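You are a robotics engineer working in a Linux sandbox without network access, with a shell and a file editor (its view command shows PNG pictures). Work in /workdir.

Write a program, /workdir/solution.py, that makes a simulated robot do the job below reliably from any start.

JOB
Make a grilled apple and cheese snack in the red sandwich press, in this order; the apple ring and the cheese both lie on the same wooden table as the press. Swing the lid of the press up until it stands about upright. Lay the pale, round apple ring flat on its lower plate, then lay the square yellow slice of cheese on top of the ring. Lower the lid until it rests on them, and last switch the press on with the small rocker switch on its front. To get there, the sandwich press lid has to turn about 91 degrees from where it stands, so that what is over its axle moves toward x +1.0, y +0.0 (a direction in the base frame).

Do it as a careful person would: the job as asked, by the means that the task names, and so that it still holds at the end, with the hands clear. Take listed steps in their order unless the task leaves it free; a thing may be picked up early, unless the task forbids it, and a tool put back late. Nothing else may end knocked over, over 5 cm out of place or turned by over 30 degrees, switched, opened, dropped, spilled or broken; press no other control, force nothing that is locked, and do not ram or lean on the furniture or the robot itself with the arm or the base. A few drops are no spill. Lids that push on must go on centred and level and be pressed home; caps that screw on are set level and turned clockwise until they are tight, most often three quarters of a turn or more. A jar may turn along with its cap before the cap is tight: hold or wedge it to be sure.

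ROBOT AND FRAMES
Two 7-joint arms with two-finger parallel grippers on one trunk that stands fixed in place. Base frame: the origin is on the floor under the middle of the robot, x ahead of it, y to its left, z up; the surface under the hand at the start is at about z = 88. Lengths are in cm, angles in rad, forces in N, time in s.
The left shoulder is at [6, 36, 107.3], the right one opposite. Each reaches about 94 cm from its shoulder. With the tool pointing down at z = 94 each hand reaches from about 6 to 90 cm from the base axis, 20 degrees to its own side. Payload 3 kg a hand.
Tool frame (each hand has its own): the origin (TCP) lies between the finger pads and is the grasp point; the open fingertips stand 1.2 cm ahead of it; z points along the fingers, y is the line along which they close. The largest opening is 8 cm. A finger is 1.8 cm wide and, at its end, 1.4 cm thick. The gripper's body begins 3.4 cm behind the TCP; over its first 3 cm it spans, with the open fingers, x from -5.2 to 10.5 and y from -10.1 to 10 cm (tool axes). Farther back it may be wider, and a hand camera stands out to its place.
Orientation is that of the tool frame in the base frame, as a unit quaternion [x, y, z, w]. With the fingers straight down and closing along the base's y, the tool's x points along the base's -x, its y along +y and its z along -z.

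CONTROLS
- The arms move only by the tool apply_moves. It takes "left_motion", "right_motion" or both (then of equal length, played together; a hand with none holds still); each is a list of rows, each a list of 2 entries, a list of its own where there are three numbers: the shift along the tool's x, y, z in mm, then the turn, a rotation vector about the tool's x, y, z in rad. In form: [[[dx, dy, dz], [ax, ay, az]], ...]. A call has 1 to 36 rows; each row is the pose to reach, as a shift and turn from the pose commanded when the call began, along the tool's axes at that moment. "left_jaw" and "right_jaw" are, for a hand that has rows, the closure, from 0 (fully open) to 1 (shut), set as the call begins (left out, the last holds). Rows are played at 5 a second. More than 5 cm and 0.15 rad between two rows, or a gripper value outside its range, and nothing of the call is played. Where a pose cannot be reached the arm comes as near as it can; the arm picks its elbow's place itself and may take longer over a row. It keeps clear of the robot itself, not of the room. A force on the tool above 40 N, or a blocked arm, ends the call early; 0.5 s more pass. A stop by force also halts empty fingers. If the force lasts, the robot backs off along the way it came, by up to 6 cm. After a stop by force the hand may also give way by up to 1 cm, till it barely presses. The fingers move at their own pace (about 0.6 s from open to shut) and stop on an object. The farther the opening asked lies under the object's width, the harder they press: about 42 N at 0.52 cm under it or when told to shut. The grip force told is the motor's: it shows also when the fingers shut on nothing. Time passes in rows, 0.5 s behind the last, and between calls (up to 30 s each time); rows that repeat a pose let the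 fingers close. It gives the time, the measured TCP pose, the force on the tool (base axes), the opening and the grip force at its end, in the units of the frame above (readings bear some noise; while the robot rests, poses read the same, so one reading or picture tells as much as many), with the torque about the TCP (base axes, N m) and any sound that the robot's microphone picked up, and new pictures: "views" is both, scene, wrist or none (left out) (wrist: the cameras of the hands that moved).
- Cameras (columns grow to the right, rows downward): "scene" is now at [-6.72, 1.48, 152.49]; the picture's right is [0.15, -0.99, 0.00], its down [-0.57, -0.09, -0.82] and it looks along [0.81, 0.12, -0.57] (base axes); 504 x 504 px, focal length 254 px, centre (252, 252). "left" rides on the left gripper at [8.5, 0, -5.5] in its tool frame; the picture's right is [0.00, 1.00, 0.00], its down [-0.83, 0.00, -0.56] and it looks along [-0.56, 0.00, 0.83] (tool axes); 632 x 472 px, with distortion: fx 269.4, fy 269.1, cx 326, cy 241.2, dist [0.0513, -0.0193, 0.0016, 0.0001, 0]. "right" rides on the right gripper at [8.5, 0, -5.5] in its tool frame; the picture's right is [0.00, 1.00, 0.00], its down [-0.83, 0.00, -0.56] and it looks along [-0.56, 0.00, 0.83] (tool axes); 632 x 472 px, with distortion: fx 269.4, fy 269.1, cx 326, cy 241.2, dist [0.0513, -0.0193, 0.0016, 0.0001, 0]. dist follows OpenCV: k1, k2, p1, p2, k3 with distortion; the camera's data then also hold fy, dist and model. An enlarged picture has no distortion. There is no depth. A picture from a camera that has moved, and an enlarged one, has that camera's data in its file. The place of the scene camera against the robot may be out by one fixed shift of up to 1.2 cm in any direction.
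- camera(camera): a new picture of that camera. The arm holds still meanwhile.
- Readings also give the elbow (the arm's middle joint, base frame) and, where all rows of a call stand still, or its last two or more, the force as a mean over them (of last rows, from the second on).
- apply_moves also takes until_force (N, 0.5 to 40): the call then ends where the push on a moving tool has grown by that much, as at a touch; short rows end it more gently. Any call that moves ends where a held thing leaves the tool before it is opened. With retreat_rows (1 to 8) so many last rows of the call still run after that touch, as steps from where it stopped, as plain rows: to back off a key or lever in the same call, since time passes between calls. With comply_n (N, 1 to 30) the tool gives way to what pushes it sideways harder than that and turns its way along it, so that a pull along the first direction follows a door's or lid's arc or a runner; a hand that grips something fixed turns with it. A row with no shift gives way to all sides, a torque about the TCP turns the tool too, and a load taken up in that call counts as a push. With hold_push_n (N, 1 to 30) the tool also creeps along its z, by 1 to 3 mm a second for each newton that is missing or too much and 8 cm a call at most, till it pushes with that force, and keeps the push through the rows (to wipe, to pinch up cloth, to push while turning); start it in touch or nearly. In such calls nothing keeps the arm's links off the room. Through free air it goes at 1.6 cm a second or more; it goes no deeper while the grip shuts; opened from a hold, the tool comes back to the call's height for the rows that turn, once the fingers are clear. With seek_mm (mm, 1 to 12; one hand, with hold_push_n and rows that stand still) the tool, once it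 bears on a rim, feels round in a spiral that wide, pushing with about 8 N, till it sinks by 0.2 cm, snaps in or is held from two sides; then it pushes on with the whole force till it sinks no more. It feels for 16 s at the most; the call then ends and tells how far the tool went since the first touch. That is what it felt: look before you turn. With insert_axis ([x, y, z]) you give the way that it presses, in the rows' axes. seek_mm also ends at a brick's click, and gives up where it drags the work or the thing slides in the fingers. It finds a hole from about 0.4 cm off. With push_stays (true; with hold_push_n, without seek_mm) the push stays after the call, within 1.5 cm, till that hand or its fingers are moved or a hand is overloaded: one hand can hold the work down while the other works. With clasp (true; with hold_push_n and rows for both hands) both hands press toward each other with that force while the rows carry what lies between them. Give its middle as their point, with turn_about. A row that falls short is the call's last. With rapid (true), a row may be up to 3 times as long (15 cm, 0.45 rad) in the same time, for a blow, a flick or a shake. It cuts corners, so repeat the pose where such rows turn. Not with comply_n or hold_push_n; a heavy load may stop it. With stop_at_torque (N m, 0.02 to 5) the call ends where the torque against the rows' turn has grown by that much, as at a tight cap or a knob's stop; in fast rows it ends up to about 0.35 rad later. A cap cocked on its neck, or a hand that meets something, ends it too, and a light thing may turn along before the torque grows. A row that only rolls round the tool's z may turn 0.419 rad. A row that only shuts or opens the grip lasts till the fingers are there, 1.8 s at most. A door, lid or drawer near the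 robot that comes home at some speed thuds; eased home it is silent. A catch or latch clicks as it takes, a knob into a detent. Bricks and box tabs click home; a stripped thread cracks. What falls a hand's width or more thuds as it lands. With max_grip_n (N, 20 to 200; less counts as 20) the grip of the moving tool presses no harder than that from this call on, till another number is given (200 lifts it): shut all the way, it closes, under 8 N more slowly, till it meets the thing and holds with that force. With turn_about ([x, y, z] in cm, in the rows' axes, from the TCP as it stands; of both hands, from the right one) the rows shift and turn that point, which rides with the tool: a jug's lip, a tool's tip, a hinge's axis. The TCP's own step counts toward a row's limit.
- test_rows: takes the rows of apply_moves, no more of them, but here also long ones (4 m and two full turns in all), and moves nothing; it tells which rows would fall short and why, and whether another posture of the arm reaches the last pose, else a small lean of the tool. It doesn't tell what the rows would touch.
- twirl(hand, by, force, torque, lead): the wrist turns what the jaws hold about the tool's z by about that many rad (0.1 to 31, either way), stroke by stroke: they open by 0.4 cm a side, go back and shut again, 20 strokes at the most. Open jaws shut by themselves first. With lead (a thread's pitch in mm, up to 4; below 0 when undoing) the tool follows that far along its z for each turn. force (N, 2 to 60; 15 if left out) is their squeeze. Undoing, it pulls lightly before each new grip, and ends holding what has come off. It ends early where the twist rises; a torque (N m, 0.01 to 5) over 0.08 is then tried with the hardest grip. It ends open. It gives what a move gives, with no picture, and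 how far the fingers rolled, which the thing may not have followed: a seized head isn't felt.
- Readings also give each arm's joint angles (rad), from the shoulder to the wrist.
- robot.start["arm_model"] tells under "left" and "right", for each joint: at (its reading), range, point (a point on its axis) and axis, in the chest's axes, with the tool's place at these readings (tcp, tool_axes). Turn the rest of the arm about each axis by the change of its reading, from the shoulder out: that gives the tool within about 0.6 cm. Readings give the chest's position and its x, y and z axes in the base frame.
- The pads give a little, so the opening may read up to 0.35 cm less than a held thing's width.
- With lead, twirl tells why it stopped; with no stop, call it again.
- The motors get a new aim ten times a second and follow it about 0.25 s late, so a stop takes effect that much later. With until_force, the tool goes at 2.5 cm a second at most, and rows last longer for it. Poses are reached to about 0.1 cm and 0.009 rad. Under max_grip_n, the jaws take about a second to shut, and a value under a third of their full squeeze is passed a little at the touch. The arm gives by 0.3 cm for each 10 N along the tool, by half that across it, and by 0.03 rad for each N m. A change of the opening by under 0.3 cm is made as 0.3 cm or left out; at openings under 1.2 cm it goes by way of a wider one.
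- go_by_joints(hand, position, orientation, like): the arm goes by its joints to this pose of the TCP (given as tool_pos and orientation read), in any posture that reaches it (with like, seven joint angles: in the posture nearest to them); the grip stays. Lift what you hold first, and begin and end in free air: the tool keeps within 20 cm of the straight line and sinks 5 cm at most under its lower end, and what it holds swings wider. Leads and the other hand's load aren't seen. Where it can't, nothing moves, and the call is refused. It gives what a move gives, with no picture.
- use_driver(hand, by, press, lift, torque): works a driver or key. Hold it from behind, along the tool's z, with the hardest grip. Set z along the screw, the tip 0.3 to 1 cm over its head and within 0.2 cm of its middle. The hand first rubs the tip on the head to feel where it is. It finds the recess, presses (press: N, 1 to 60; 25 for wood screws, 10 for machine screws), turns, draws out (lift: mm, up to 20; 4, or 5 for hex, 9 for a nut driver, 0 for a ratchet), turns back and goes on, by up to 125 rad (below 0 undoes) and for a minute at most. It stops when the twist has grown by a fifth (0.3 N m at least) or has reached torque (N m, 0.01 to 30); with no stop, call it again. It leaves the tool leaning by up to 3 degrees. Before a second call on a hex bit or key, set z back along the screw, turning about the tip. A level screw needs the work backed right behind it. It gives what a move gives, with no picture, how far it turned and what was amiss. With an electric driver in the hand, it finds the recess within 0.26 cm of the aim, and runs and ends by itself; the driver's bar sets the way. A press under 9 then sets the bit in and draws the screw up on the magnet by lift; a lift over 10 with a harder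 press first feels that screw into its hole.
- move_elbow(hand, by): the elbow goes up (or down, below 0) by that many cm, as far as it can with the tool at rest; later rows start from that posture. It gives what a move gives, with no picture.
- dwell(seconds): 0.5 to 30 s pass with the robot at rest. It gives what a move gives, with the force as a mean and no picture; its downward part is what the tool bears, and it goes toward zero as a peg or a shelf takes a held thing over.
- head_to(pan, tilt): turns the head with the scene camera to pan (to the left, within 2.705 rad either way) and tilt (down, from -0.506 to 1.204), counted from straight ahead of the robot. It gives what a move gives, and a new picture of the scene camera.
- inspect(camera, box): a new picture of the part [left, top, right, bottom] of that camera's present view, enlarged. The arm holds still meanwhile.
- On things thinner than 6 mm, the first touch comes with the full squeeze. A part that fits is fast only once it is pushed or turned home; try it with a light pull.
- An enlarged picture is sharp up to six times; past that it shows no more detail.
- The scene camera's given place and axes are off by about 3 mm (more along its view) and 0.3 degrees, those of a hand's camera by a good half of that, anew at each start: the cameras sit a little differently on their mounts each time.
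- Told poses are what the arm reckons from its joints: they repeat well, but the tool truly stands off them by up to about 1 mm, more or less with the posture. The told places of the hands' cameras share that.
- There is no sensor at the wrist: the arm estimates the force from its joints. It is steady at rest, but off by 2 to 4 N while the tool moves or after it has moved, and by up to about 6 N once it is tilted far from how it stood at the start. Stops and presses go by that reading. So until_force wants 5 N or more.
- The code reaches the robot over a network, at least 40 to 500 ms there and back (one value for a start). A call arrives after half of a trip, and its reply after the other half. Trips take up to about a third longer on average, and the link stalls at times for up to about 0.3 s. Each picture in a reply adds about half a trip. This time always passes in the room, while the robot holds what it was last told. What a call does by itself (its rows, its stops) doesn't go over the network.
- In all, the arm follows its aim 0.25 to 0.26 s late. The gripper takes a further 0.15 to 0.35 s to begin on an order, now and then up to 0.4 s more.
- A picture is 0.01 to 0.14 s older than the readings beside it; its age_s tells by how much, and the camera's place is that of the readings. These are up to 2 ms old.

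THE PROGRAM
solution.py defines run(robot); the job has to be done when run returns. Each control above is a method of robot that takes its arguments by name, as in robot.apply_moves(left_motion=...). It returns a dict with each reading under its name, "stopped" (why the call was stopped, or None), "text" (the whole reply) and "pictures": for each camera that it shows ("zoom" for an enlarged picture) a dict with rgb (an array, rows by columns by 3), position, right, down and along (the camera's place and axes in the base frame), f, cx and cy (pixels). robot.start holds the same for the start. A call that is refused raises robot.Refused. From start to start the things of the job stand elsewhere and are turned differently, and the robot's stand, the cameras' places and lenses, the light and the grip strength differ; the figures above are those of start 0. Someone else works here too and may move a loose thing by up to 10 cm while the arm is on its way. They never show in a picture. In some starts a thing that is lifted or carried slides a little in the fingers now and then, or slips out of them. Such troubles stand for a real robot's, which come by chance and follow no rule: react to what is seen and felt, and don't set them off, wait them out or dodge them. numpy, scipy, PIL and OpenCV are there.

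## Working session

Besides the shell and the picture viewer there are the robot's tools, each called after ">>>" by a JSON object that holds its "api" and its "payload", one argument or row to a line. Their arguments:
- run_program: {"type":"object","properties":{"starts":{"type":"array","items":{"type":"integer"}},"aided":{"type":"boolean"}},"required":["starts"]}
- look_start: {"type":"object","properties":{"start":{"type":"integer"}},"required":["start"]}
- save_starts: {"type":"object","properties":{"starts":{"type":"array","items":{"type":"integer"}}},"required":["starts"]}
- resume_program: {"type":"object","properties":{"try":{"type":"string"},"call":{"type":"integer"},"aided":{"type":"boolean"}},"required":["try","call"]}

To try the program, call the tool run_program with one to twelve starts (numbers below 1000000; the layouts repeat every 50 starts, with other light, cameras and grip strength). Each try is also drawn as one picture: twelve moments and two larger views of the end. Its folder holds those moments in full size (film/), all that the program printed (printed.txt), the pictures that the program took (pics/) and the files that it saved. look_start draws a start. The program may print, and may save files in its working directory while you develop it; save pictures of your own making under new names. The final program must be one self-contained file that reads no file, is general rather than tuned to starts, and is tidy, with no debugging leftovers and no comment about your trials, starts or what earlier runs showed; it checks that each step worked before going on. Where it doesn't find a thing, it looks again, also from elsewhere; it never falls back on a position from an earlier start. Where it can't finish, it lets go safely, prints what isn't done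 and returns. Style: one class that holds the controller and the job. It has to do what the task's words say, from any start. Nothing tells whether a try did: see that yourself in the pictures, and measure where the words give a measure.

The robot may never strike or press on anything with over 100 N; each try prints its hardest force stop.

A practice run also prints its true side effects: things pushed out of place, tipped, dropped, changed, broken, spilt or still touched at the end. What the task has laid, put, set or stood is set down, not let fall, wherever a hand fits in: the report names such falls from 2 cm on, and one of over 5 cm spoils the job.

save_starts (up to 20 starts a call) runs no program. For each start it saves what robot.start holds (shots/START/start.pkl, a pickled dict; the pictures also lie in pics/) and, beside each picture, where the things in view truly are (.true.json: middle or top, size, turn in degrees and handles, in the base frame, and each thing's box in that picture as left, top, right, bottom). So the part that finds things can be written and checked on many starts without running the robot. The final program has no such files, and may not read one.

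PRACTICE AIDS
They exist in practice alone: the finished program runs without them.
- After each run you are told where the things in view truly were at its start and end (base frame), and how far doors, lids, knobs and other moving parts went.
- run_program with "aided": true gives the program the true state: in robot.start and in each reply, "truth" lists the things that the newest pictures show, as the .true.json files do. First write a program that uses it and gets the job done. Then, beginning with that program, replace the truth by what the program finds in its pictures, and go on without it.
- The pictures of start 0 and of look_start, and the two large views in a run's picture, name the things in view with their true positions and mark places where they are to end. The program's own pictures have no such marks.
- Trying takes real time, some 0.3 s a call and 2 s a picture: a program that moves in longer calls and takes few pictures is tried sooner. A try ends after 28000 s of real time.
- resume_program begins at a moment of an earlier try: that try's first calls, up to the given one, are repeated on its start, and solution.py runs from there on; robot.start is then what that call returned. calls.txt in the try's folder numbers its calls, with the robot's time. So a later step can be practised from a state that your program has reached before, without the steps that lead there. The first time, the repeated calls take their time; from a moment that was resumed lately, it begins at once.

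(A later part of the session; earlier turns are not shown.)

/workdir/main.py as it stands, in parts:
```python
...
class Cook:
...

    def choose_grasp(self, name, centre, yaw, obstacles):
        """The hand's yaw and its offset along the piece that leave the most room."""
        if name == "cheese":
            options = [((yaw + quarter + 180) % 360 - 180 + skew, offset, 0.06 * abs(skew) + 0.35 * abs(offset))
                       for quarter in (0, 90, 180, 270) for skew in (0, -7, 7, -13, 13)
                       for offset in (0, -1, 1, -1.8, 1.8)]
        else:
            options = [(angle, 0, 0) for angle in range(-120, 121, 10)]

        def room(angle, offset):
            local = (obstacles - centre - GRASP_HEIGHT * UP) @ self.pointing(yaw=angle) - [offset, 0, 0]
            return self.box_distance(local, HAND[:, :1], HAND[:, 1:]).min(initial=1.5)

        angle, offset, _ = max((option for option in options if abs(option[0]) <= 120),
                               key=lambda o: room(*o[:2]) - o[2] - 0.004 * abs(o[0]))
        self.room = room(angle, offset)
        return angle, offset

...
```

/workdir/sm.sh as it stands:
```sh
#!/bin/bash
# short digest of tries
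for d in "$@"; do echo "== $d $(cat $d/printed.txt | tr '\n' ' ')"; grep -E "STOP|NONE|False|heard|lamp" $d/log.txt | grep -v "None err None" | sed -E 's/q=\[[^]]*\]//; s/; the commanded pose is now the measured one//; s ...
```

>>> {"api": "run_program", "payload": {
  "starts": [52,53,55,56,57,58,60,62,63,64],
  "aided": true
}}

```text
start 52: the program ran to its end; ended at 190 s after 85 calls; force stops 0; side effects: none; picture: runs/011_start52/film.png
truly, at the start (base frame, cm): sandwich press lid middle [70.3, -5.0, 97.3], turned to -0.0 degrees (shut 0.0, open 100.0); apple ring middle [53.1, -14.7, 88.3], turned -164.0 degrees; raclette cheese middle [37.0, -4.4, 88.4], turned -18.0 degrees; sandwich press switch middle [58.9, -16.0, 90.8], turned to -7.0 degrees (shut -7.0, open 7.0)
truly, at the end (base frame, cm): sandwich press lid middle [70.4, -5.0, 98.0], turned to 3.0 degrees (shut 0.0, open 100.0); sandwich press switch middle [58.9, -16.0, 90.7], turned to 7.0 degrees (shut -7.0, open 7.0); white egg middle [37.0, -28.0, 94.2], turned -91.0 degrees; white egg middle [44.0, -28.0, 94.2], turned -91.0 degrees; chilled dough ball middle [40.1, 36.9, 89.6], turned -91.0 degrees; chilled dough ball middle [40.1, 42.7, 89.6], turned -91.0 degrees; egg cup middle [37.0, -28.0, 90.2], turned -90.0 degrees; chilled dough ball middle [45.6, 36.9, 89.6], turned -91.0 degrees; chilled dough ball middle [45.6, 42.7, 89.6], turned -91.0 degrees; egg cup middle [44.0, -28.0, 90.2], turned -90.0 degrees; chilled dough ball middle [40.1, 48.5, 89.6], turned -91.0 degrees; baking bowl middle [45.0, -47.0, 91.0], turned 144.0 degrees; dough tray middle [43.0, 43.0, 89.0], turned -90.0 degrees; chilled dough ball middle [45.6, 48.5, 89.6],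 turned -91.0 degrees; nut mill crank middle [66.6, -47.0, 102.5], turned to 0.0 degrees (shut 0.0, open 360.0)
truly, parts that move: sandwich press lid turns from 0 (shut) to 100 (open) degrees: -0 at the start, -0 to 100 on the way, 3 at the end; sandwich press switch turns from -7 (shut) to 7 (open) degrees: -7 at the start, -7 to 7 on the way, 7 at the end; top tin drawer slides from 0 (shut) to 410 (open) mm: 0 at the start, 0 to 0 on the way, 0 at the end; nut mill crank turns from 0 (shut) to 360 (open) degrees: 0 at the start, 0 to 0 on the way, 0 at the end; wafer iron dial turns from 0 (shut) to 60 (open) degrees: 0 at the start, 0 to 0 on the way, 0 at the end; middle tin drawer slides from 0 (shut) to 410 (open) mm: 0 at the start, 0 to 0 on the way, 0 at the end
The snack is in the press and the press is on.

start 53: the program ran to its end; ended at 222 s after 95 calls; force stops 0; side effects: none; picture: runs/011_start53/film.png
truly, at the start (base frame, cm): sandwich press lid middle [65.3, -5.0, 97.3], turned to -0.0 degrees (shut 0.0, open 100.0); apple ring middle [48.6, -6.3, 88.3], turned 103.0 degrees; raclette cheese middle [29.5, -9.1, 88.4], turned -59.0 degrees; sandwich press switch middle [53.9, -16.0, 90.8], turned to -7.0 degrees (shut -7.0, open 7.0)
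truly, at the end (base frame, cm): sandwich press lid middle [65.4, -5.0, 98.1], turned to 3.1 degrees (shut 0.0, open 100.0); sandwich press switch middle [53.9, -16.0, 90.7], turned to 7.0 degrees (shut -7.0, open 7.0); white egg middle [32.0, -28.0, 94.2], turned -91.0 degrees; white egg middle [39.0, -28.0, 94.2], turned -91.0 degrees; chilled dough ball middle [35.1, 36.9, 89.6], turned -91.0 degrees; nut mill crank middle [61.6, -47.0, 102.5], turned to 0.0 degrees (shut 0.0, open 360.0); chilled dough ball middle [40.6, 36.9, 89.6], turned -91.0 degrees; chilled dough ball middle [35.1, 42.7, 89.6], turned -91.0 degrees; egg cup middle [32.0, -28.0, 90.2], turned -90.0 degrees; chilled dough ball middle [40.6, 42.7, 89.6], turned -91.0 degrees; baking bowl middle [40.0, -47.0, 91.0], turned 144.0 degrees; egg cup middle [39.0, -28.0, 90.2], turned -90.0 degrees; chilled dough ball middle [35.1, 48.5, 89.6], turned -91.0 degrees; dough tray middle [38.0, 43.0, 89.0], turned -90.0 degrees; chilled dough ball middle [40.6, 48.5, 89.6], turned -91.0 degrees; wafer iron dial middle [54.8, 34.5, 92.2], turned to 0.0 degrees (shut 0.0, open 60.0)
truly, parts that move: sandwich press lid turns from 0 (shut) to 100 (open) degrees: -0 at the start, -0 to 100 on the way, 3.1 at the end; sandwich press switch turns from -7 (shut) to 7 (open) degrees: -7 at the start, -7 to 7 on the way, 7 at the end; wafer iron dial turns from 0 (shut) to 60 (open) degrees: 0 at the start, 0 to 0 on the way, 0 at the end; nut mill crank turns from 0 (shut) to 360 (open) degrees: 0 at the start, 0 to 0 on the way, 0 at the end; top tin drawer slides from 0 (shut) to 410 (open) mm: 0 at the start, 0 to 0 on the way, 0 at the end; middle tin drawer slides from 0 (shut) to 410 (open) mm: 0 at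 the start, 0 to 0 on the way, 0 at the end
The snack is in the press and the press is on.

start 55: the program ran to its end; ended at 195 s after 87 calls; force stops 0; side effects: none; picture: runs/011_start55/film.png
truly, at the start (base frame, cm): sandwich press lid middle [60.3, 0.0, 97.3], turned to -0.0 degrees (shut 0.0, open 100.0); apple ring middle [25.2, -11.6, 88.3], turned -56.0 degrees; raclette cheese middle [39.4, -6.4, 88.4], turned 92.0 degrees; sandwich press switch middle [48.9, -11.0, 90.8], turned to -7.0 degrees (shut -7.0, open 7.0)
truly, at the end (base frame, cm): sandwich press lid middle [60.4, 0.0, 98.1], turned to 3.1 degrees (shut 0.0, open 100.0); sandwich press switch middle [48.9, -11.0, 90.7], turned to 7.0 degrees (shut -7.0, open 7.0); nut mill crank middle [56.6, -42.0, 102.5], turned to 0.0 degrees (shut 0.0, open 360.0); white egg middle [34.0, -23.0, 94.2], turned -91.0 degrees; white egg middle [27.0, -23.0, 94.2], turned -91.0 degrees; baking bowl middle [35.0, -42.0, 91.0], turned 144.0 degrees; chilled dough ball middle [35.6, 41.9, 89.6], turned -91.0 degrees; chilled dough ball middle [30.1, 41.9, 89.6], turned -91.0 degrees; wafer iron dial middle [49.8, 39.5, 92.2], turned to 0.0 degrees (shut 0.0, open 60.0); chilled dough ball middle [35.6, 47.7, 89.6], turned -91.0 degrees; chilled dough ball middle [30.1, 47.7, 89.6], turned -91.0 degrees; egg cup middle [34.0, -23.0, 90.2], turned -90.0 degrees; wafer iron lid middle [62.1, 44.0, 98.5], turned to -0.0 degrees (shut 0.0, open 100.0); egg cup middle [27.0, -23.0, 90.2], turned -90.0 degrees; dough tray middle [33.0, 48.0, 89.0], turned -90.0 degrees; chilled dough ball middle [35.6, 53.5, 89.6], turned -91.0 degrees
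truly, parts that move: sandwich press lid turns from 0 (shut) to 100 (open) degrees: -0 at the start, -0 to 100 on the way, 3.1 at the end; sandwich press switch turns from -7 (shut) to 7 (open) degrees: -7 at the start, -7 to 7 on the way, 7 at the end; wafer iron dial turns from 0 (shut) to 60 (open) degrees: 0 at the start, 0 to 0 on the way, 0 at the end; wafer iron lid turns from 0 (shut) to 100 (open) degrees: -0 at the start, -0 to -0 on the way, -0 at the end; nut mill crank turns from 0 (shut) to 360 (open) degrees: 0 at the start, 0 to 0 on the way, 0 at the end; top tin drawer slides from 0 (shut) to 410 (open) mm: 0 at the start, 0 to 0 on the way, 0 at the end; middle tin drawer slides from 0 (shut) to 410 (open) mm: 0 at the start, 0 to 0 on the way, 0 at the end
The snack is in the press and the press is on.

start 56: the program ran to its end; ended at 196 s after 97 calls; force stops 0; side effects: none; picture: runs/011_start56/film.png
truly, at the start (base frame, cm): sandwich press lid middle [70.3, 5.0, 97.3], turned to -0.0 degrees (shut 0.0, open 100.0); apple ring middle [35.6, -9.3, 88.3], turned 167.0 degrees; raclette cheese middle [54.0, -4.2, 88.4], turned 108.0 degrees; sandwich press switch middle [58.9, -6.0, 90.8], turned to -7.0 degrees (shut -7.0, open 7.0)
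truly, at the end (base frame, cm): sandwich press lid middle [70.5, 5.0, 98.0], turned to 2.7 degrees (shut 0.0, open 100.0); sandwich press switch middle [59.0, -6.1, 90.7], turned to 7.0 degrees (shut -7.0, open 7.0); white egg middle [37.0, -18.0, 94.2], turned -91.0 degrees; baking bowl middle [45.0, -37.0, 91.0], turned 144.0 degrees; white egg middle [44.0, -18.0, 94.2], turned -91.0 degrees; chilled dough ball middle [40.1, 46.9, 89.6], turned -91.0 degrees; nut mill crank middle [66.6, -37.0, 102.5], turned to 0.0 degrees (shut 0.0, open 360.0); chilled dough ball middle [45.6, 46.9, 89.6], turned -91.0 degrees; wafer plate middle [42.0, 23.0, 89.2], turned -90.0 degrees; chilled dough ball middle [40.1, 52.7, 89.6], turned -91.0 degrees; egg cup middle [37.0, -18.0, 90.2], turned -90.0 degrees
truly, parts that move: sandwich press lid turns from 0 (shut) to 100 (open) degrees: -0 at the start, -0 to 100 on the way, 2.7 at the end; sandwich press switch turns from -7 (shut) to 7 (open) degrees: -7 at the start, -7 to 7 on the way, 7 at the end; nut mill crank turns from 0 (shut) to 360 (open) degrees: 0 at the start, 0 to 0 on the way, 0 at the end; wafer iron dial turns from 0 (shut) to 60 (open) degrees: 0 at the start, 0 to 0 on the way, 0 at the end; top tin drawer slides from 0 (shut) to 410 (open) mm: 0 at the start, 0 to 0 on the way, 0 at the end; wafer iron lid turns from 0 (shut) to 100 (open) degrees: -0 at the start, -0 to -0 on the way, -0 at the end; middle tin drawer slides from 0 (shut) to 410 (open) mm: 0 at the start, 0 to 0 on the way, 0 at the end
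The snack is in the press and the press is on.

start 57: the program ran to its end; ended at 202 s after 90 calls; force stops 0; side effects: none; picture: runs/011_start57/film.png
truly, at the start (base frame, cm): sandwich press lid middle [65.3, -5.0, 97.3], turned to -0.0 degrees (shut 0.0, open 100.0); apple ring middle [29.2, -18.7, 88.3], turned 20.0 degrees; raclette cheese middle [44.9, -7.3, 88.4], turned -144.0 degrees; sandwich press switch middle [53.9, -16.0, 90.8], turned to -7.0 degrees (shut -7.0, open 7.0)
truly, at the end (base frame, cm): sandwich press lid middle [65.5, -5.0, 98.1], turned to 3.1 degrees (shut 0.0, open 100.0); sandwich press switch middle [54.1, -16.1, 90.7], turned to 7.0 degrees (shut -7.0, open 7.0); white egg middle [32.0, -28.0, 94.2], turned -91.0 degrees; white egg middle [39.0, -28.0, 94.2], turned -91.0 degrees; chilled dough ball middle [35.1, 36.9, 89.6], turned -91.0 degrees; nut mill crank middle [61.6, -47.0, 102.5], turned to 0.0 degrees (shut 0.0, open 360.0); chilled dough ball middle [40.6, 36.9, 89.6], turned -91.0 degrees; chilled dough ball middle [35.1, 42.7, 89.6], turned -91.0 degrees; egg cup middle [32.0, -28.0, 90.2], turned -90.0 degrees; baking bowl middle [40.0, -47.0, 91.0], turned 144.0 degrees; egg cup middle [39.0, -28.0, 90.2], turned -90.0 degrees; chilled dough ball middle [40.6, 42.7, 89.6], turned -91.0 degrees; chilled dough ball middle [35.1, 48.5, 89.6], turned -91.0 degrees; dough tray middle [38.0, 43.0, 89.0], turned -90.0 degrees; chilled dough ball middle [40.6, 48.5, 89.6], turned -91.0 degrees; wafer iron dial middle [54.8, 34.5, 92.2], turned to 0.0 degrees (shut 0.0, open 60.0)
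truly, parts that move: sandwich press lid turns from 0 (shut) to 100 (open) degrees: -0 at the start, -0 to 100 on the way, 3.1 at the end; sandwich press switch turns from -7 (shut) to 7 (open) degrees: -7 at the start, -7 to 7 on the way, 7 at the end; wafer iron dial turns from 0 (shut) to 60 (open) degrees: 0 at the start, 0 to 0 on the way, 0 at the end; nut mill crank turns from 0 (shut) to 360 (open) degrees: 0 at the start, 0 to 0 on the way, 0 at the end; top tin drawer slides from 0 (shut) to 410 (open) mm: 0 at the start, 0 to 0 on the way, 0 at the end; middle tin drawer slides from 0 (shut) to 410 (open) mm: 0 at the start, 0 to 0 on the way, 0 at the end
The snack is in the press and the press is on.

start 58: the program ran to its end; ended at 184 s after 84 calls; force stops 0; side effects: none; picture: runs/011_start58/film.png
truly, at the start (base frame, cm): sandwich press lid middle [65.3, 10.0, 97.3], turned to -0.0 degrees (shut 0.0, open 100.0); apple ring middle [47.6, -14.4, 88.3], turned -141.0 degrees; raclette cheese middle [33.1, 11.7, 88.4], turned -89.0 degrees; sandwich press switch middle [53.9, -1.0, 90.8], turned to -7.0 degrees (shut -7.0, open 7.0)
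truly, at the end (base frame, cm): sandwich press lid middle [65.4, 10.0, 98.1], turned to 3.3 degrees (shut 0.0, open 100.0); sandwich press switch middle [53.9, -1.0, 90.7], turned to 7.0 degrees (shut -7.0, open 7.0); nut mill crank middle [61.6, -32.0, 102.5], turned to 0.0 degrees (shut 0.0, open 360.0); baking bowl middle [40.0, -32.0, 91.0], turned 144.0 degrees; wafer plate middle [37.0, 28.0, 89.2], turned -90.0 degrees; white egg middle [32.0, -13.0, 94.2], turned -91.0 degrees; white egg middle [39.0, -13.0, 94.2], turned -91.0 degrees; chilled dough ball middle [35.1, 51.9, 89.6], turned -91.0 degrees; chilled dough ball middle [40.6, 51.9, 89.6], turned -91.0 degrees
truly, parts that move: sandwich press lid turns from 0 (shut) to 100 (open) degrees: -0 at the start, -0 to 100 on the way, 3.3 at the end; sandwich press switch turns from -7 (shut) to 7 (open) degrees: -7 at the start, -7 to 7 on the way, 7 at the end; nut mill crank turns from 0 (shut) to 360 (open) degrees: 0 at the start, 0 to 0 on the way, 0 at the end; wafer iron dial turns from 0 (shut) to 60 (open) degrees: 0 at the start, 0 to 0 on the way, 0 at the end; top tin drawer slides from 0 (shut) to 410 (open) mm: 0 at the start, 0 to 0 on the way, 0 at the end; middle tin drawer slides from 0 (shut) to 410 (open) mm: 0 at the start, 0 to 0 on the way, 0 at the end
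The snack is in the press and the press is on.

start 60: the program ran to its end; ended at 216 s after 86 calls; force stops 0; side effects: none; picture: runs/011_start60/film.png
truly, at the start (base frame, cm): sandwich press lid middle [65.3, 0.0, 97.3], turned to -0.0 degrees (shut 0.0, open 100.0); apple ring middle [29.2, -1.6, 88.3], turned -106.0 degrees; raclette cheese middle [47.9, -6.3, 88.4], turned -168.0 degrees; sandwich press switch middle [53.9, -11.0, 90.8], turned to -7.0 degrees (shut -7.0, open 7.0)
truly, at the end (base frame, cm): sandwich press lid middle [65.5, 0.0, 98.0], turned to 3.1 degrees (shut 0.0, open 100.0); sandwich press switch middle [53.9, -11.0, 90.7], turned to 7.0 degrees (shut -7.0, open 7.0); white egg middle [32.0, -23.0, 94.2], turned -91.0 degrees; white egg middle [39.0, -23.0, 94.2], turned -91.0 degrees; nut mill crank middle [61.6, -42.0, 102.5], turned to 0.0 degrees (shut 0.0, open 360.0); baking bowl middle [40.0, -42.0, 91.0], turned 144.0 degrees; chilled dough ball middle [35.1, 41.9, 89.6], turned -91.0 degrees; chilled dough ball middle [40.6, 41.9, 89.6], turned -91.0 degrees; chilled dough ball middle [35.1, 47.7, 89.6], turned -91.0 degrees; egg cup middle [32.0, -23.0, 90.2], turned -90.0 degrees; egg cup middle [39.0, -23.0, 90.2], turned -90.0 degrees; chilled dough ball middle [40.6, 47.7, 89.6], turned -91.0 degrees; wafer iron dial middle [54.8, 39.5, 92.2], turned to 0.0 degrees (shut 0.0, open 60.0); dough tray middle [38.0, 48.0, 89.0], turned -90.0 degrees; chilled dough ball middle [35.1, 53.5, 89.6], turned -91.0 degrees; chilled dough ball middle [40.6, 53.5, 89.6], turned -91.0 degrees
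truly, parts that move: sandwich press lid turns from 0 (shut) to 100 (open) degrees: -0 at the start, -0 to 100 on the way, 3.1 at the end; sandwich press switch turns from -7 (shut) to 7 (open) degrees: -7 at the start, -7 to 7 on the way, 7 at the end; wafer iron dial turns from 0 (shut) to 60 (open) degrees: 0 at the start, 0 to 0 on the way, 0 at the end; nut mill crank turns from 0 (shut) to 360 (open) degrees: 0 at the start, 0 to 0 on the way, 0 at the end; top tin drawer slides from 0 (shut) to 410 (open) mm: 0 at the start, 0 to 0 on the way, 0 at the end; middle tin drawer slides from 0 (shut) to 410 (open) mm: 0 at the start, 0 to 0 on the way, 0 at the end
The snack is in the press and the press is on.

start 62: the program ran to its end; ended at 193 s after 86 calls; force stops 0; side effects: none; picture: runs/011_start62/film.png
truly, at the start (base frame, cm): sandwich press lid middle [70.3, 5.0, 97.3], turned to -0.0 degrees (shut 0.0, open 100.0); apple ring middle [34.6, -8.5, 88.3], turned 44.0 degrees; raclette cheese middle [51.4, -1.4, 88.4], turned -65.0 degrees; sandwich press switch middle [58.9, -6.0, 90.8], turned to -7.0 degrees (shut -7.0, open 7.0); white egg middle [44.0, -18.0, 94.2], turned -91.0 degrees; white egg middle [37.0, -18.0, 94.2], turned -91.0 degrees; nut mill crank middle [66.6, -37.0, 102.5], turned to 0.0 degrees (shut 0.0, open 360.0)
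truly, at the end (base frame, cm): sandwich press lid middle [70.4, 5.0, 98.0], turned to 3.0 degrees (shut 0.0, open 100.0); sandwich press switch middle [58.9, -6.0, 90.7], turned to 7.0 degrees (shut -7.0, open 7.0); white egg middle [37.0, -18.0, 94.2], turned -91.0 degrees; baking bowl middle [45.0, -37.0, 91.0], turned 144.0 degrees; white egg middle [44.0, -18.0, 94.2], turned -91.0 degrees; chilled dough ball middle [40.1, 46.9, 89.6], turned -91.0 degrees; nut mill crank middle [66.6, -37.0, 102.5], turned to 0.0 degrees (shut 0.0, open 360.0); chilled dough ball middle [45.6, 46.9, 89.6], turned -91.0 degrees; wafer plate middle [42.0, 23.0, 89.2], turned -90.0 degrees; chilled dough ball middle [40.1, 52.7, 89.6], turned -91.0 degrees; egg cup middle [37.0, -18.0, 90.2], turned -90.0 degrees
truly, parts that move: sandwich press lid turns from 0 (shut) to 100 (open) degrees: -0 at the start, -0 to 100 on the way, 3 at the end; sandwich press switch turns from -7 (shut) to 7 (open) degrees: -7 at the start, -7 to 7 on the way, 7 at the end; nut mill crank turns from 0 (shut) to 360 (open) degrees: 0 at the start, 0 to 0 on the way, 0 at the end; wafer iron dial turns from 0 (shut) to 60 (open) degrees: 0 at the start, 0 to 0 on the way, 0 at the end; top tin drawer slides from 0 (shut) to 410 (open) mm: 0 at the start, 0 to 0 on the way, 0 at the end; wafer iron lid turns from 0 (shut) to 100 (open) degrees: -0 at the start, -0 to -0 on the way, -0 at the end; middle tin drawer slides from 0 (shut) to 410 (open) mm: 0 at the start, 0 to 0 on the way, 0 at the end
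The snack is in the press and the press is on.

start 63: the program ran to its end; ended at 237 s after 97 calls; force stops 0; side effects: none; picture: runs/011_start63/film.png
truly, at the start (base frame, cm): sandwich press lid middle [60.3, 0.0, 97.3], turned to -0.0 degrees (shut 0.0, open 100.0); apple ring middle [27.6, -1.7, 88.3], turned -134.0 degrees; raclette cheese middle [40.6, 2.3, 88.4], turned -111.0 degrees; sandwich press switch middle [48.9, -11.0, 90.8], turned to -7.0 degrees (shut -7.0, open 7.0)
truly, at the end (base frame, cm): sandwich press lid middle [60.4, 0.0, 98.0], turned to 3.0 degrees (shut 0.0, open 100.0); sandwich press switch middle [48.9, -11.0, 90.7], turned to 7.0 degrees (shut -7.0, open 7.0); nut mill crank middle [56.6, -42.0, 102.5], turned to 0.0 degrees (shut 0.0, open 360.0); white egg middle [34.0, -23.0, 94.2], turned -91.0 degrees; white egg middle [27.0, -23.0, 94.2], turned -91.0 degrees; baking bowl middle [35.0, -42.0, 91.0], turned 144.0 degrees; chilled dough ball middle [35.6, 41.9, 89.6], turned -91.0 degrees; chilled dough ball middle [30.1, 41.9, 89.6], turned -91.0 degrees; wafer iron dial middle [49.8, 39.5, 92.2], turned to 0.0 degrees (shut 0.0, open 60.0); chilled dough ball middle [35.6, 47.7, 89.6], turned -91.0 degrees; chilled dough ball middle [30.1, 47.7, 89.6], turned -91.0 degrees; egg cup middle [34.0, -23.0, 90.2], turned -90.0 degrees; wafer iron lid middle [62.1, 44.0, 98.5], turned to -0.0 degrees (shut 0.0, open 100.0); egg cup middle [27.0, -23.0, 90.2], turned -90.0 degrees; dough tray middle [33.0, 48.0, 89.0], turned -90.0 degrees; chilled dough ball middle [35.6, 53.5, 89.6], turned -91.0 degrees
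truly, parts that move: sandwich press lid turns from 0 (shut) to 100 (open) degrees: -0 at the start, -0 to 100 on the way, 3 at the end; sandwich press switch turns from -7 (shut) to 7 (open) degrees: -7 at the start, -7 to 7 on the way, 7 at the end; wafer iron dial turns from 0 (shut) to 60 (open) degrees: 0 at the start, 0 to 0 on the way, 0 at the end; wafer iron lid turns from 0 (shut) to 100 (open) degrees: -0 at the start, -0 to -0 on the way, -0 at the end; nut mill crank turns from 0 (shut) to 360 (open) degrees: 0 at the start, 0 to 0 on the way, 0 at the end; top tin drawer slides from 0 (shut) to 410 (open) mm: 0 at the start, 0 to 0 on the way, 0 at the end; middle tin drawer slides from 0 (shut) to 410 (open) mm: 0 at the start, 0 to 0 on the way, 0 at the end
The snack is in the press and the press is on.

start 64: the program ran to its end; ended at 197 s after 96 calls; force stops 0; side effects: none; picture: runs/011_start64/film.png
truly, at the start (base frame, cm): sandwich press lid middle [65.3, 0.0, 97.3], turned to -0.0 degrees (shut 0.0, open 100.0); apple ring middle [34.4, 2.3, 88.3], turned 36.0 degrees; raclette cheese middle [46.7, -5.3, 88.4], turned -156.0 degrees; sandwich press switch middle [53.9, -11.0, 90.8], turned to -7.0 degrees (shut -7.0, open 7.0)
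truly, at the end (base frame, cm): sandwich press lid middle [65.4, 0.0, 98.1], turned to 3.3 degrees (shut 0.0, open 100.0); sandwich press switch middle [53.9, -11.0, 90.7], turned to 7.0 degrees (shut -7.0, open 7.0); white egg middle [32.0, -23.0, 94.2], turned -91.0 degrees; white egg middle [39.0, -23.0, 94.2], turned -91.0 degrees; nut mill crank middle [61.6, -42.0, 102.5], turned to 0.0 degrees (shut 0.0, open 360.0); baking bowl middle [40.0, -42.0, 91.0], turned 144.0 degrees; chilled dough ball middle [35.1, 41.9, 89.6], turned -91.0 degrees; chilled dough ball middle [40.6, 41.9, 89.6], turned -91.0 degrees; chilled dough ball middle [35.1, 47.7, 89.6], turned -91.0 degrees; egg cup middle [32.0, -23.0, 90.2], turned -90.0 degrees; chilled dough ball middle [40.6, 47.7, 89.6], turned -91.0 degrees; egg cup middle [39.0, -23.0, 90.2], turned -90.0 degrees; wafer iron dial middle [54.8, 39.5, 92.2], turned to 0.0 degrees (shut 0.0, open 60.0); dough tray middle [38.0, 48.0, 89.0], turned -90.0 degrees; chilled dough ball middle [35.1, 53.5, 89.6], turned -91.0 degrees; chilled dough ball middle [40.6, 53.5, 89.6], turned -91.0 degrees
truly, parts that move: sandwich press lid turns from 0 (shut) to 100 (open) degrees: -0 at the start, -0 to 100 on the way, 3.3 at the end; sandwich press switch turns from -7 (shut) to 7 (open) degrees: -7 at the start, -7 to 7 on the way, 7 at the end; wafer iron dial turns from 0 (shut) to 60 (open) degrees: 0 at the start, 0 to 0 on the way, 0 at the end; nut mill crank turns from 0 (shut) to 360 (open) degrees: 0 at the start, 0 to 0 on the way, 0 at the end; top tin drawer slides from 0 (shut) to 410 (open) mm: 0 at the start, 0 to 0 on the way, 0 at the end; middle tin drawer slides from 0 (shut) to 410 (open) mm: 0 at the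 start, 0 to 0 on the way, 0 at the end
The snack is in the press and the press is on.
```

```bash
cd /workdir && ./sm.sh runs/011_* | cut -c1-170; echo; for d in runs/011_*; do echo $d; grep -E "trace|choose" $d/log.txt | sed -E 's/\([0-9.]+s\)//; s/   > //; s/apple ring/R/; s/cheese/C/; s/trace //; s/choose_grasp/G/' | cut -c1-130; done | head -130
```

```text
== runs/011_start52 The snack is in the press and the press is on. 
#81 t=176 l n=2 [57.38, -20.47, 91.37] F[-13.1, 3.2, -2.4] w=8.01 g=0.1   heard: click
   > lamp_lit True [225.01, 6.73] true 7.0 
== runs/011_start53 The snack is in the press and the press is on. 
   > trace apple ring right share 0.68 NONE at [65.93, -4.92, 95.78] err [0.03, -0.02, -0.02] tyaw 104.0 
   > trace cheese right share 0.35 NONE at [29.53, -9.05, 88.0] err [-4.87, 4.55, 0.05] tyaw -58.0 
#62 t=134 r n=8 [65.91, -4.65, 95.75] F[-0.3, 0.4, 0.5] w=6.47 g=18.5  STOP stopped in row 8 (right hand): the force on the tool changed by as much as was asked; the comm
#91 t=206 l n=2 [52.39, -20.4, 91.38] F[-9.0, -0.6, -0.9] w=8.0 g=0.0   heard: click
   > lamp_lit True [207.36, 5.64] true 7.0 
== runs/011_start55 The snack is in the press and the press is on. 
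#83 t=181 l n=2 [47.38, -15.5, 91.55] F[-13.7, 2.6, -0.5] w=8.0 g=0.7   heard: click
   > lamp_lit True [220.45, 7.22] true 7.0 
== runs/011_start56 The snack is in the press and the press is on. 
   > trace apple ring left share 0.20 NONE at [35.56, -9.4, 88.0] err [-6.04, -5.3, 0.0] tyaw 168.0 
#93 t=183 l n=2 [57.6, -10.37, 91.35] F[-16.4, 2.5, -0.5] w=7.98 g=0.5   heard: click
   > lamp_lit True [248.73, 12.73] true 7.0 
== runs/011_start57 The snack is in the press and the press is on. 
#87 t=190 l n=9 [42.68, -19.23, 96.87] F[1.0, -0.2, -0.3] w=8.01 g=0.1   heard: click
   > lamp_lit True [212.67, 7.91] true 7.0 
== runs/011_start58 The snack is in the press and the press is on. 
#80 t=170 l n=2 [52.5, -5.48, 91.43] F[-11.2, 1.0, -0.5] w=8.01 g=0.0   heard: click
   > lamp_lit True [213.35, 9.89] true 7.0 
== runs/011_start60 The snack is in the press and the press is on. 
#82 t=201 l n=2 [52.46, -15.59, 91.38] F[-11.9, -0.8, -2.6] w=7.99 g=0.1   heard: click
   > lamp_lit True [230.77, 11.07] true 7.0 
== runs/011_start62 The snack is in the press and the press is on. 
#82 t=179 l n=2 [57.34, -10.28, 91.49] F[-12.6, 0.7, -1.1] w=7.99 g=0.1   heard: click
   > lamp_lit True [236.41, 9.18] true 7.0 
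== runs/011_start63 The snack is in the press and the press is on. 
   > trace cheese right share 0.40 NONE at [40.6, 2.39, 88.0] err [4.2, -2.91, 0.05] tyaw -111.0 
   > trace cheese right share 0.70 NONE at [60.5, -0.16, 96.47] err [-0.1, -0.06, 0.22] tyaw -179.0 
#62 t=142 r n=8 [59.6, -0.17, 96.17] F[-0.7, 0.8, 1.5] w=6.44 g=20.5  STOP stopped in row 7 (right hand): the force on the tool changed by as much as was asked; the comma
#63 t=144 r n=4 [59.56, -0.19, 96.12] F[-1.1, 1.2, 2.9] w=6.44 g=20.4  STOP stopped in row 4 (right hand): the force on the tool changed by as much as was asked; the comm
#93 t=221 l n=2 [47.46, -15.43, 91.46] F[-15.2, -0.7, 0.1] w=7.99 g=0.0   heard: click
   > lamp_lit True [220.19, 8.17] true 7.0 
== runs/011_start64 The snack is in the press and the press is on. 
   > trace cheese left share 0.42 NONE at [46.62, -5.26, 88.0] err [0.32, -6.36, 0.05] tyaw -154.0 
#92 t=183 l n=2 [52.53, -15.68, 91.44] F[-15.2, -0.2, -1.6] w=8.01 g=0.0   heard: click
   > lamp_lit True [182.76, 3.98] true 7.0 

runs/011_start52
G [0.0, 0.0] room 1.50 n=1103 
R right share 1.00 [53.21, -14.58, 88.0] moved [0.25, -0.3] yaw 45 err [0.11, 0.12, 0.0] tyaw -164.0 
G [0.0, 0.0] room 1.50 n=1092 
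R right share 1.00 [53.26, -14.58, 88.0] moved [0.05, 0.0] yaw 45 err [0.16, 0.12, 0.0] tyaw -164.0 
R right share 0.88 [70.9, -4.79, 95.91] moved [0.2, 0.1] yaw 0 err [0.3, 0.11, 0.01] tyaw -161.0 
R right share 1.00 [70.85, -4.59, 93.8] moved [0.2, 0.2] yaw 0 err [0.25, 0.11, 0.0] tyaw -160.0 
G [71.57, 0.0] room 1.50 n=440 
C right share 0.98 [36.92, -4.36, 88.0] moved [0.05, -0.35] yaw 72 err [-0.08, 0.04, 0.05] tyaw -18.0 
G [71.57, 0.0] room 1.50 n=414 
C right share 0.97 [36.97, -4.36, 88.0] moved [0.05, 0.0] yaw 72 err [-0.03, 0.04, 0.05] tyaw -18.0 
C right share 0.98 [70.83, -4.28, 96.62] moved [0.0, 0.15] yaw 0 err [0.03, 0.22, 0.07] tyaw -88.0 
C right share 1.00 [70.9, -4.44, 94.4] moved [0.05, 0.15] yaw 0 err [0.1, 0.16, -0.05] tyaw -89.0 
runs/011_start53
G [0.0, 0.0] room 1.50 n=1487 
R right share 1.00 [48.72, -6.21, 88.0] moved [0.05, 0.45] yaw 45 err [0.12, 0.09, 0.0] tyaw 103.0 
G [0.0, 0.0] room 1.50 n=1531 
R right share 0.92 [48.62, -6.26, 88.0] moved [-0.1, -0.05] yaw 45 err [0.02, 0.04, 0.0] tyaw 103.0 
R right share 0.68 NONE at [65.93, -4.92, 95.78] err [0.03, -0.02, -0.02] tyaw 104.0 
R right share 1.00 [65.93, -4.72, 93.8] moved [0.05, 0.15] yaw 0 err [0.13, 0.08, 0.0] tyaw 104.0 
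G [30.96, 0.0] room 1.50 n=111 
C right share 0.95 [29.53, -9.05, 88.0] moved [0.1, 0.4] yaw 31 err [0.03, 0.05, 0.05] tyaw -59.0 
G [30.96, 0.0] room 1.50 n=144 
C right share 0.35 NONE at [29.53, -9.05, 88.0] err [-4.87, 4.55, 0.05] tyaw -58.0 
G [33.69, 0.0] room 1.50 n=160 
C right share 0.93 [34.43, -13.58, 88.0] moved [0.05, 0.45] yaw 32 err [0.03, 0.02, 0.05] tyaw -58.0 
G [31.69, 0.0] room 1.50 n=154 
C right share 0.90 [34.23, -13.73, 88.0] moved [-0.2, -0.15] yaw 32 err [-0.17, -0.13, 0.05] tyaw -58.0 
C right share 0.77 [65.84, -4.53, 96.49] moved [-0.15, 0.3] yaw 3 err [-0.36, 0.27, 0.04] tyaw -90.0 
C right share 1.00 [66.13, -4.57, 94.4] moved [0.2, 0.15] yaw -1 err [0.03, 0.13, -0.05] tyaw -90.0 
runs/011_start55
G [-30.0, 0.0] room 1.50 n=357 
R left share 1.00 [25.1, -11.6, 88.0] moved [0.0, 0.05] yaw 90 err [-0.1, 0.0, 0.0] tyaw -56.0 
G [-80.0, 0.0] room 1.47 n=470 
R left share 1.00 [25.05, -11.5, 88.0] moved [-0.05, 0.1] yaw 90 err [-0.15, 0.1, 0.0] tyaw -56.0 
R left share 0.73 [60.72, -0.34, 95.88] moved [0.0, -0.25] yaw -0 err [-0.18, -0.34, -0.02] tyaw 23.0 
R left share 1.00 [60.95, 0.03, 93.8] moved [0.2, 0.0] yaw -0 err [-0.05, -0.07, 0.0] tyaw 24.0 
G [0.0, 0.0] room 1.50 n=669 
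C left share 0.93 [39.26, -6.41, 88.0] moved [0.05, 0.0] yaw 92 err [-0.14, -0.01, 0.05] tyaw 92.0 
G [2.0, 0.0] room 1.50 n=670 
C left share 0.72 [39.11, -6.16, 88.0] moved [-0.15, 0.25] yaw 92 err [-0.29, 0.24, 0.05] tyaw 92.0 
C left share 0.75 [60.73, -0.17, 96.39] moved [-0.2, -0.35] yaw 1 err [-0.47, -0.47, 0.04] tyaw 90.0 
C left share 0.98 [61.1, 0.03, 94.4] moved [0.15, 0.0] yaw -0 err [-0.1, -0.07, -0.05] tyaw 90.0 
runs/011_start56
G [-40.0, 0.0] room 0.28 n=219 
R left share 1.00 [35.56, -9.4, 88.0] moved [0.1, 0.5] yaw 90 err [-0.04, -0.1, 0.0] tyaw 167.0 
G [-50.0, 0.0] room 0.39 n=210 
R left share 0.20 NONE at [35.56, -9.4, 88.0] err [-6.04, -5.3, 0.0] tyaw 168.0 
G [40.0, 0.0] room 1.50 n=403 
R left share 1.00 [41.75, -4.09, 88.0] moved [0.2, 0.4] yaw 90 err [0.15, 0.01, -0.0] tyaw 168.0 
G [30.0, 0.0] room 1.50 n=399 
R left share 1.00 [41.9, -4.04, 88.0] moved [0.15, 0.05] yaw 90 err [0.3, 0.06, -0.0] tyaw 168.0 
R left share 0.95 [70.79, 5.16, 95.88] moved [0.0, -0.15] yaw -0 err [0.29, -0.04, -0.02] tyaw 139.0 
R left share 1.00 [70.79, 4.93, 93.8] moved [-0.1, -0.15] yaw -0 err [0.09, -0.07, -0.0] tyaw 138.0 
G [18.43, 0.0] room 1.48 n=1019 
C left share 1.00 [54.13, -4.2, 88.0] moved [0.15, 0.3] yaw 17 err [0.13, -0.0, 0.05] tyaw 108.0 
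G [17.43, 0.0] room 1.47 n=1077 
C left share 1.00 [54.23, -4.2, 88.0] moved [0.1, 0.0] yaw 17 err [0.23, -0.0, 0.05] tyaw 108.0 
C left share 0.97 [70.79, 4.86, 96.53] moved [0.05, -0.1] yaw -1 err [0.29, -0.04, -0.02] tyaw 90.0 
C left share 1.00 [70.64, 4.83, 94.4] moved [-0.15, -0.1] yaw -0 err [0.04, -0.07, -0.05] tyaw 90.0 
runs/011_start57
G [70.0, 0.0] room 0.87 n=294 
R right share 1.00 [29.16, -18.67, 88.0] moved [0.05, 0.6] yaw 90 err [-0.04, 0.03, -0.0] tyaw 20.0 
G [-20.0, 0.0] room 1.50 n=271 
R right share 1.00 [29.41, -18.77, 88.0] moved [0.25, -0.1] yaw 90 err [0.21, -0.07, -0.0] tyaw 20.0 
R right share 0.83 [65.89, -4.95, 95.94] moved [-0.05, -0.1] yaw -0 err [0.19, -0.05, 0.04] tyaw 40.0 
R right share 1.00 [66.07, -4.97, 93.8] moved [0.05, -0.05] yaw -0 err [0.17, 0.03, -0.0] tyaw 40.0 
G [36.25, 0.0] room 1.50 n=953 
C right share 0.97 [44.95, -7.28, 88.0] moved [0.0, 0.4] yaw 36 err [0.05, 0.02, 0.05] tyaw -144.0 
G [36.25, 0.0] room 1.50 n=980 
C right share 0.97 [44.95, -7.18, 88.0] moved [0.0, 0.1] yaw 36 err [0.05, 0.12, 0.05] tyaw -144.0 
C right share 0.97 [66.12, -5.07, 96.46] moved [0.05, 0.0] yaw -1 err [0.12, 0.03, 0.01] tyaw 180.0 
C right share 1.00 [66.12, -4.97, 94.4] moved [0.05, 0.0] yaw -1 err [0.12, 0.03, -0.05] tyaw 180.0 
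runs/011_start58
G [30.0, 0.0] room 1.50 n=449 
R left share 1.00 [47.49, -14.36, 88.0] moved [-0.3, 0.35] yaw 90 err [-0.11, 0.04, 0.0] tyaw -141.0 
G [40.0, 0.0] room 1.50 n=373 
R left share 1.00 [47.54, -14.36, 88.0] moved [0.05, 0.0] yaw 90 err [-0.06, 0.04, 0.0] tyaw -141.0 
R left share 0.88 [66.19, 10.14, 95.79] moved [0.05, 0.0] yaw -0 err [-0.01, 0.04, -0.01] tyaw 180.0 
R left share 1.00 [66.29, 10.16, 93.8] moved [0.05, 0.1] yaw -0 err [-0.01, 0.16, 0.0] tyaw 179.0 
G [90.0, 0.0] room 1.50 n=539 
C left share 0.98 [33.06, 11.66, 88.0] moved [-0.15, -0.05] yaw 90 err [-0.04, -0.04, 0.05] tyaw -89.0 
G [90.0, 0.0] room 1.50 n=538 
C left share 0.97 [33.11, 11.56, 88.0] moved [0.05, -0.1] yaw 91 err [0.01, -0.14, 0.05] tyaw -89.0 
C left share 0.97 [66.37, 10.13, 96.36] moved [0.0, 0.1] yaw -1 err [-0.13, 0.13, 0.01] tyaw -179.0 
C left share 1.00 [66.39, 10.21, 94.4] moved [0.1, 0.05] yaw 0 err [-0.01, 0.11, -0.05] tyaw -179.0 
runs/011_start60
G [10.0, 0.0] room 1.50 n=330 
R left share 1.00 [29.41, -1.44, 88.0] moved [-0.15, 0.55] yaw 90 err [0.21, 0.16, 0.0] tyaw -106.0 
G [10.0, 0.0] room 1.50 n=357 
R left share 0.75 [29.26, -1.54, 88.0] moved [-0.15, -0.1] yaw 90 err [0.06, 0.06, 0.0] tyaw -106.0 
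R left share 0.72 [66.02, 0.04, 95.65] moved [-0.15, -0.1] yaw -0 err [0.02, -0.16, -0.05] tyaw -115.0 
R left share 1.00 [66.21, 0.19, 93.8] moved [0.1, 0.15] yaw -0 err [0.31, 0.09, 0.0] tyaw -115.0 
G [11.31, 0.0] room 1.50 n=994 
C left share 0.95 [48.14, -6.13, 88.0] moved [0.05, 0.5] yaw 11 err [0.24, 0.17, 0.05] tyaw -168.0 
G [11.31, 0.0] room 1.50 n=1034 
C left share 0.73 [47.89, -5.93, 88.0] moved [-0.25, 0.2] yaw 11 err [-0.01, 0.37, 0.05] tyaw -168.0 
C left share 0.77 [65.86, 0.53, 96.5] moved [-0.3, 0.3] yaw 3 err [-0.24, 0.33, -0.05] tyaw 180.0 
C left share 1.00 [66.36, 0.29, 94.4] moved [0.15, 0.1] yaw -1 err [0.16, 0.09, -0.05] tyaw 180.0 
runs/011_start62
G [-30.0, 0.0] room 1.50 n=254 
R left share 1.00 [34.36, -8.63, 88.0] moved [0.15, -0.05] yaw 90 err [-0.24, -0.13, 0.0] tyaw 44.0 
G [-30.0, 0.0] room 1.50 n=250 
R left share 1.00 [34.41, -8.68, 88.0] moved [0.05, -0.05] yaw 90 err [-0.19, -0.18, 0.0] tyaw 44.0 
R left share 0.83 [70.41, 4.83, 95.84] moved [0.0, -0.3] yaw -0 err [-0.09, -0.27, 0.04] tyaw 74.0 
R left share 1.00 [70.44, 4.86, 93.8] moved [0.0, -0.2] yaw -0 err [-0.06, -0.24, 0.0] tyaw 74.0 
G [24.23, 0.0] room 1.50 n=875 
C left share 0.97 [51.39, -1.61, 88.0] moved [0.45, -0.25] yaw 25 err [-0.01, -0.21, 0.05] tyaw -65.0 
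G [25.23, 0.0] room 1.50 n=924 
C left share 0.97 [51.34, -1.66, 88.0] moved [-0.05, -0.05] yaw 25 err [-0.06, -0.26, 0.05] tyaw -65.0 
C left share 0.98 [70.54, 4.64, 96.5] moved [0.1, -0.3] yaw -1 err [-0.06, -0.16, -0.05] tyaw -90.0 
C left share 1.00 [70.44, 4.56, 94.4] moved [0.0, -0.3] yaw -1 err [-0.16, -0.24, -0.05] tyaw -90.0 
runs/011_start63
G [-30.0, 0.0] room 1.50 n=445 
R left share 1.00 [27.53, -1.8, 88.0] moved [0.1, 0.55] yaw 90 err [-0.07, -0.1, -0.0] tyaw -134.0 
G [-30.0, 0.0] room 1.50 n=495 
R left share 1.00 [27.53, -1.85, 88.0] moved [0.0, -0.05] yaw 90 err [-0.07, -0.15, -0.0] tyaw -134.0 
R left share 0.78 [60.41, 0.02, 95.79] moved [-0.45, -0.3] yaw 0 err [0.01, -0.28, -0.01] tyaw -112.0 
R left share 1.00 [60.52, -0.16, 93.8] moved [-0.35, -0.2] yaw 0 err [0.02, -0.06, -0.0] tyaw -112.0 
G [-21.04, 0.0] room 1.50 n=1333 
C right share 0.93 [40.6, 2.39, 88.0] moved [0.1, 0.6] yaw 69 err [-0.0, 0.09, 0.05] tyaw -111.0 
G [-21.04, 0.0] room 1.50 n=1396 
C right share 0.40 NONE at [40.6, 2.39, 88.0] err [4.2, -2.91, 0.05] tyaw -111.0 
G [70.91, 0.0] room 1.20 n=1152 
C right share 0.95 [36.43, 5.4, 88.0] moved [0.15, 0.55] yaw 69 err [0.03, 0.1, 0.05] tyaw -111.0 
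G [68.91, 1.0] room 1.37 n=1183 
C right share 0.90 [36.33, 5.2, 88.0] moved [-0.1, -0.2] yaw 70 err [-0.07, -0.1, 0.05] tyaw -111.0 
C right share 0.70 NONE at [60.5, -0.16, 96.47] err [-0.1, -0.06, 0.22] tyaw -179.0 
C right share 1.00 [60.57, -0.11, 94.4] moved [0.05, 0.05] yaw -1 err [-0.03, 0.09, -0.05] tyaw -180.0 
runs/011_start64
```

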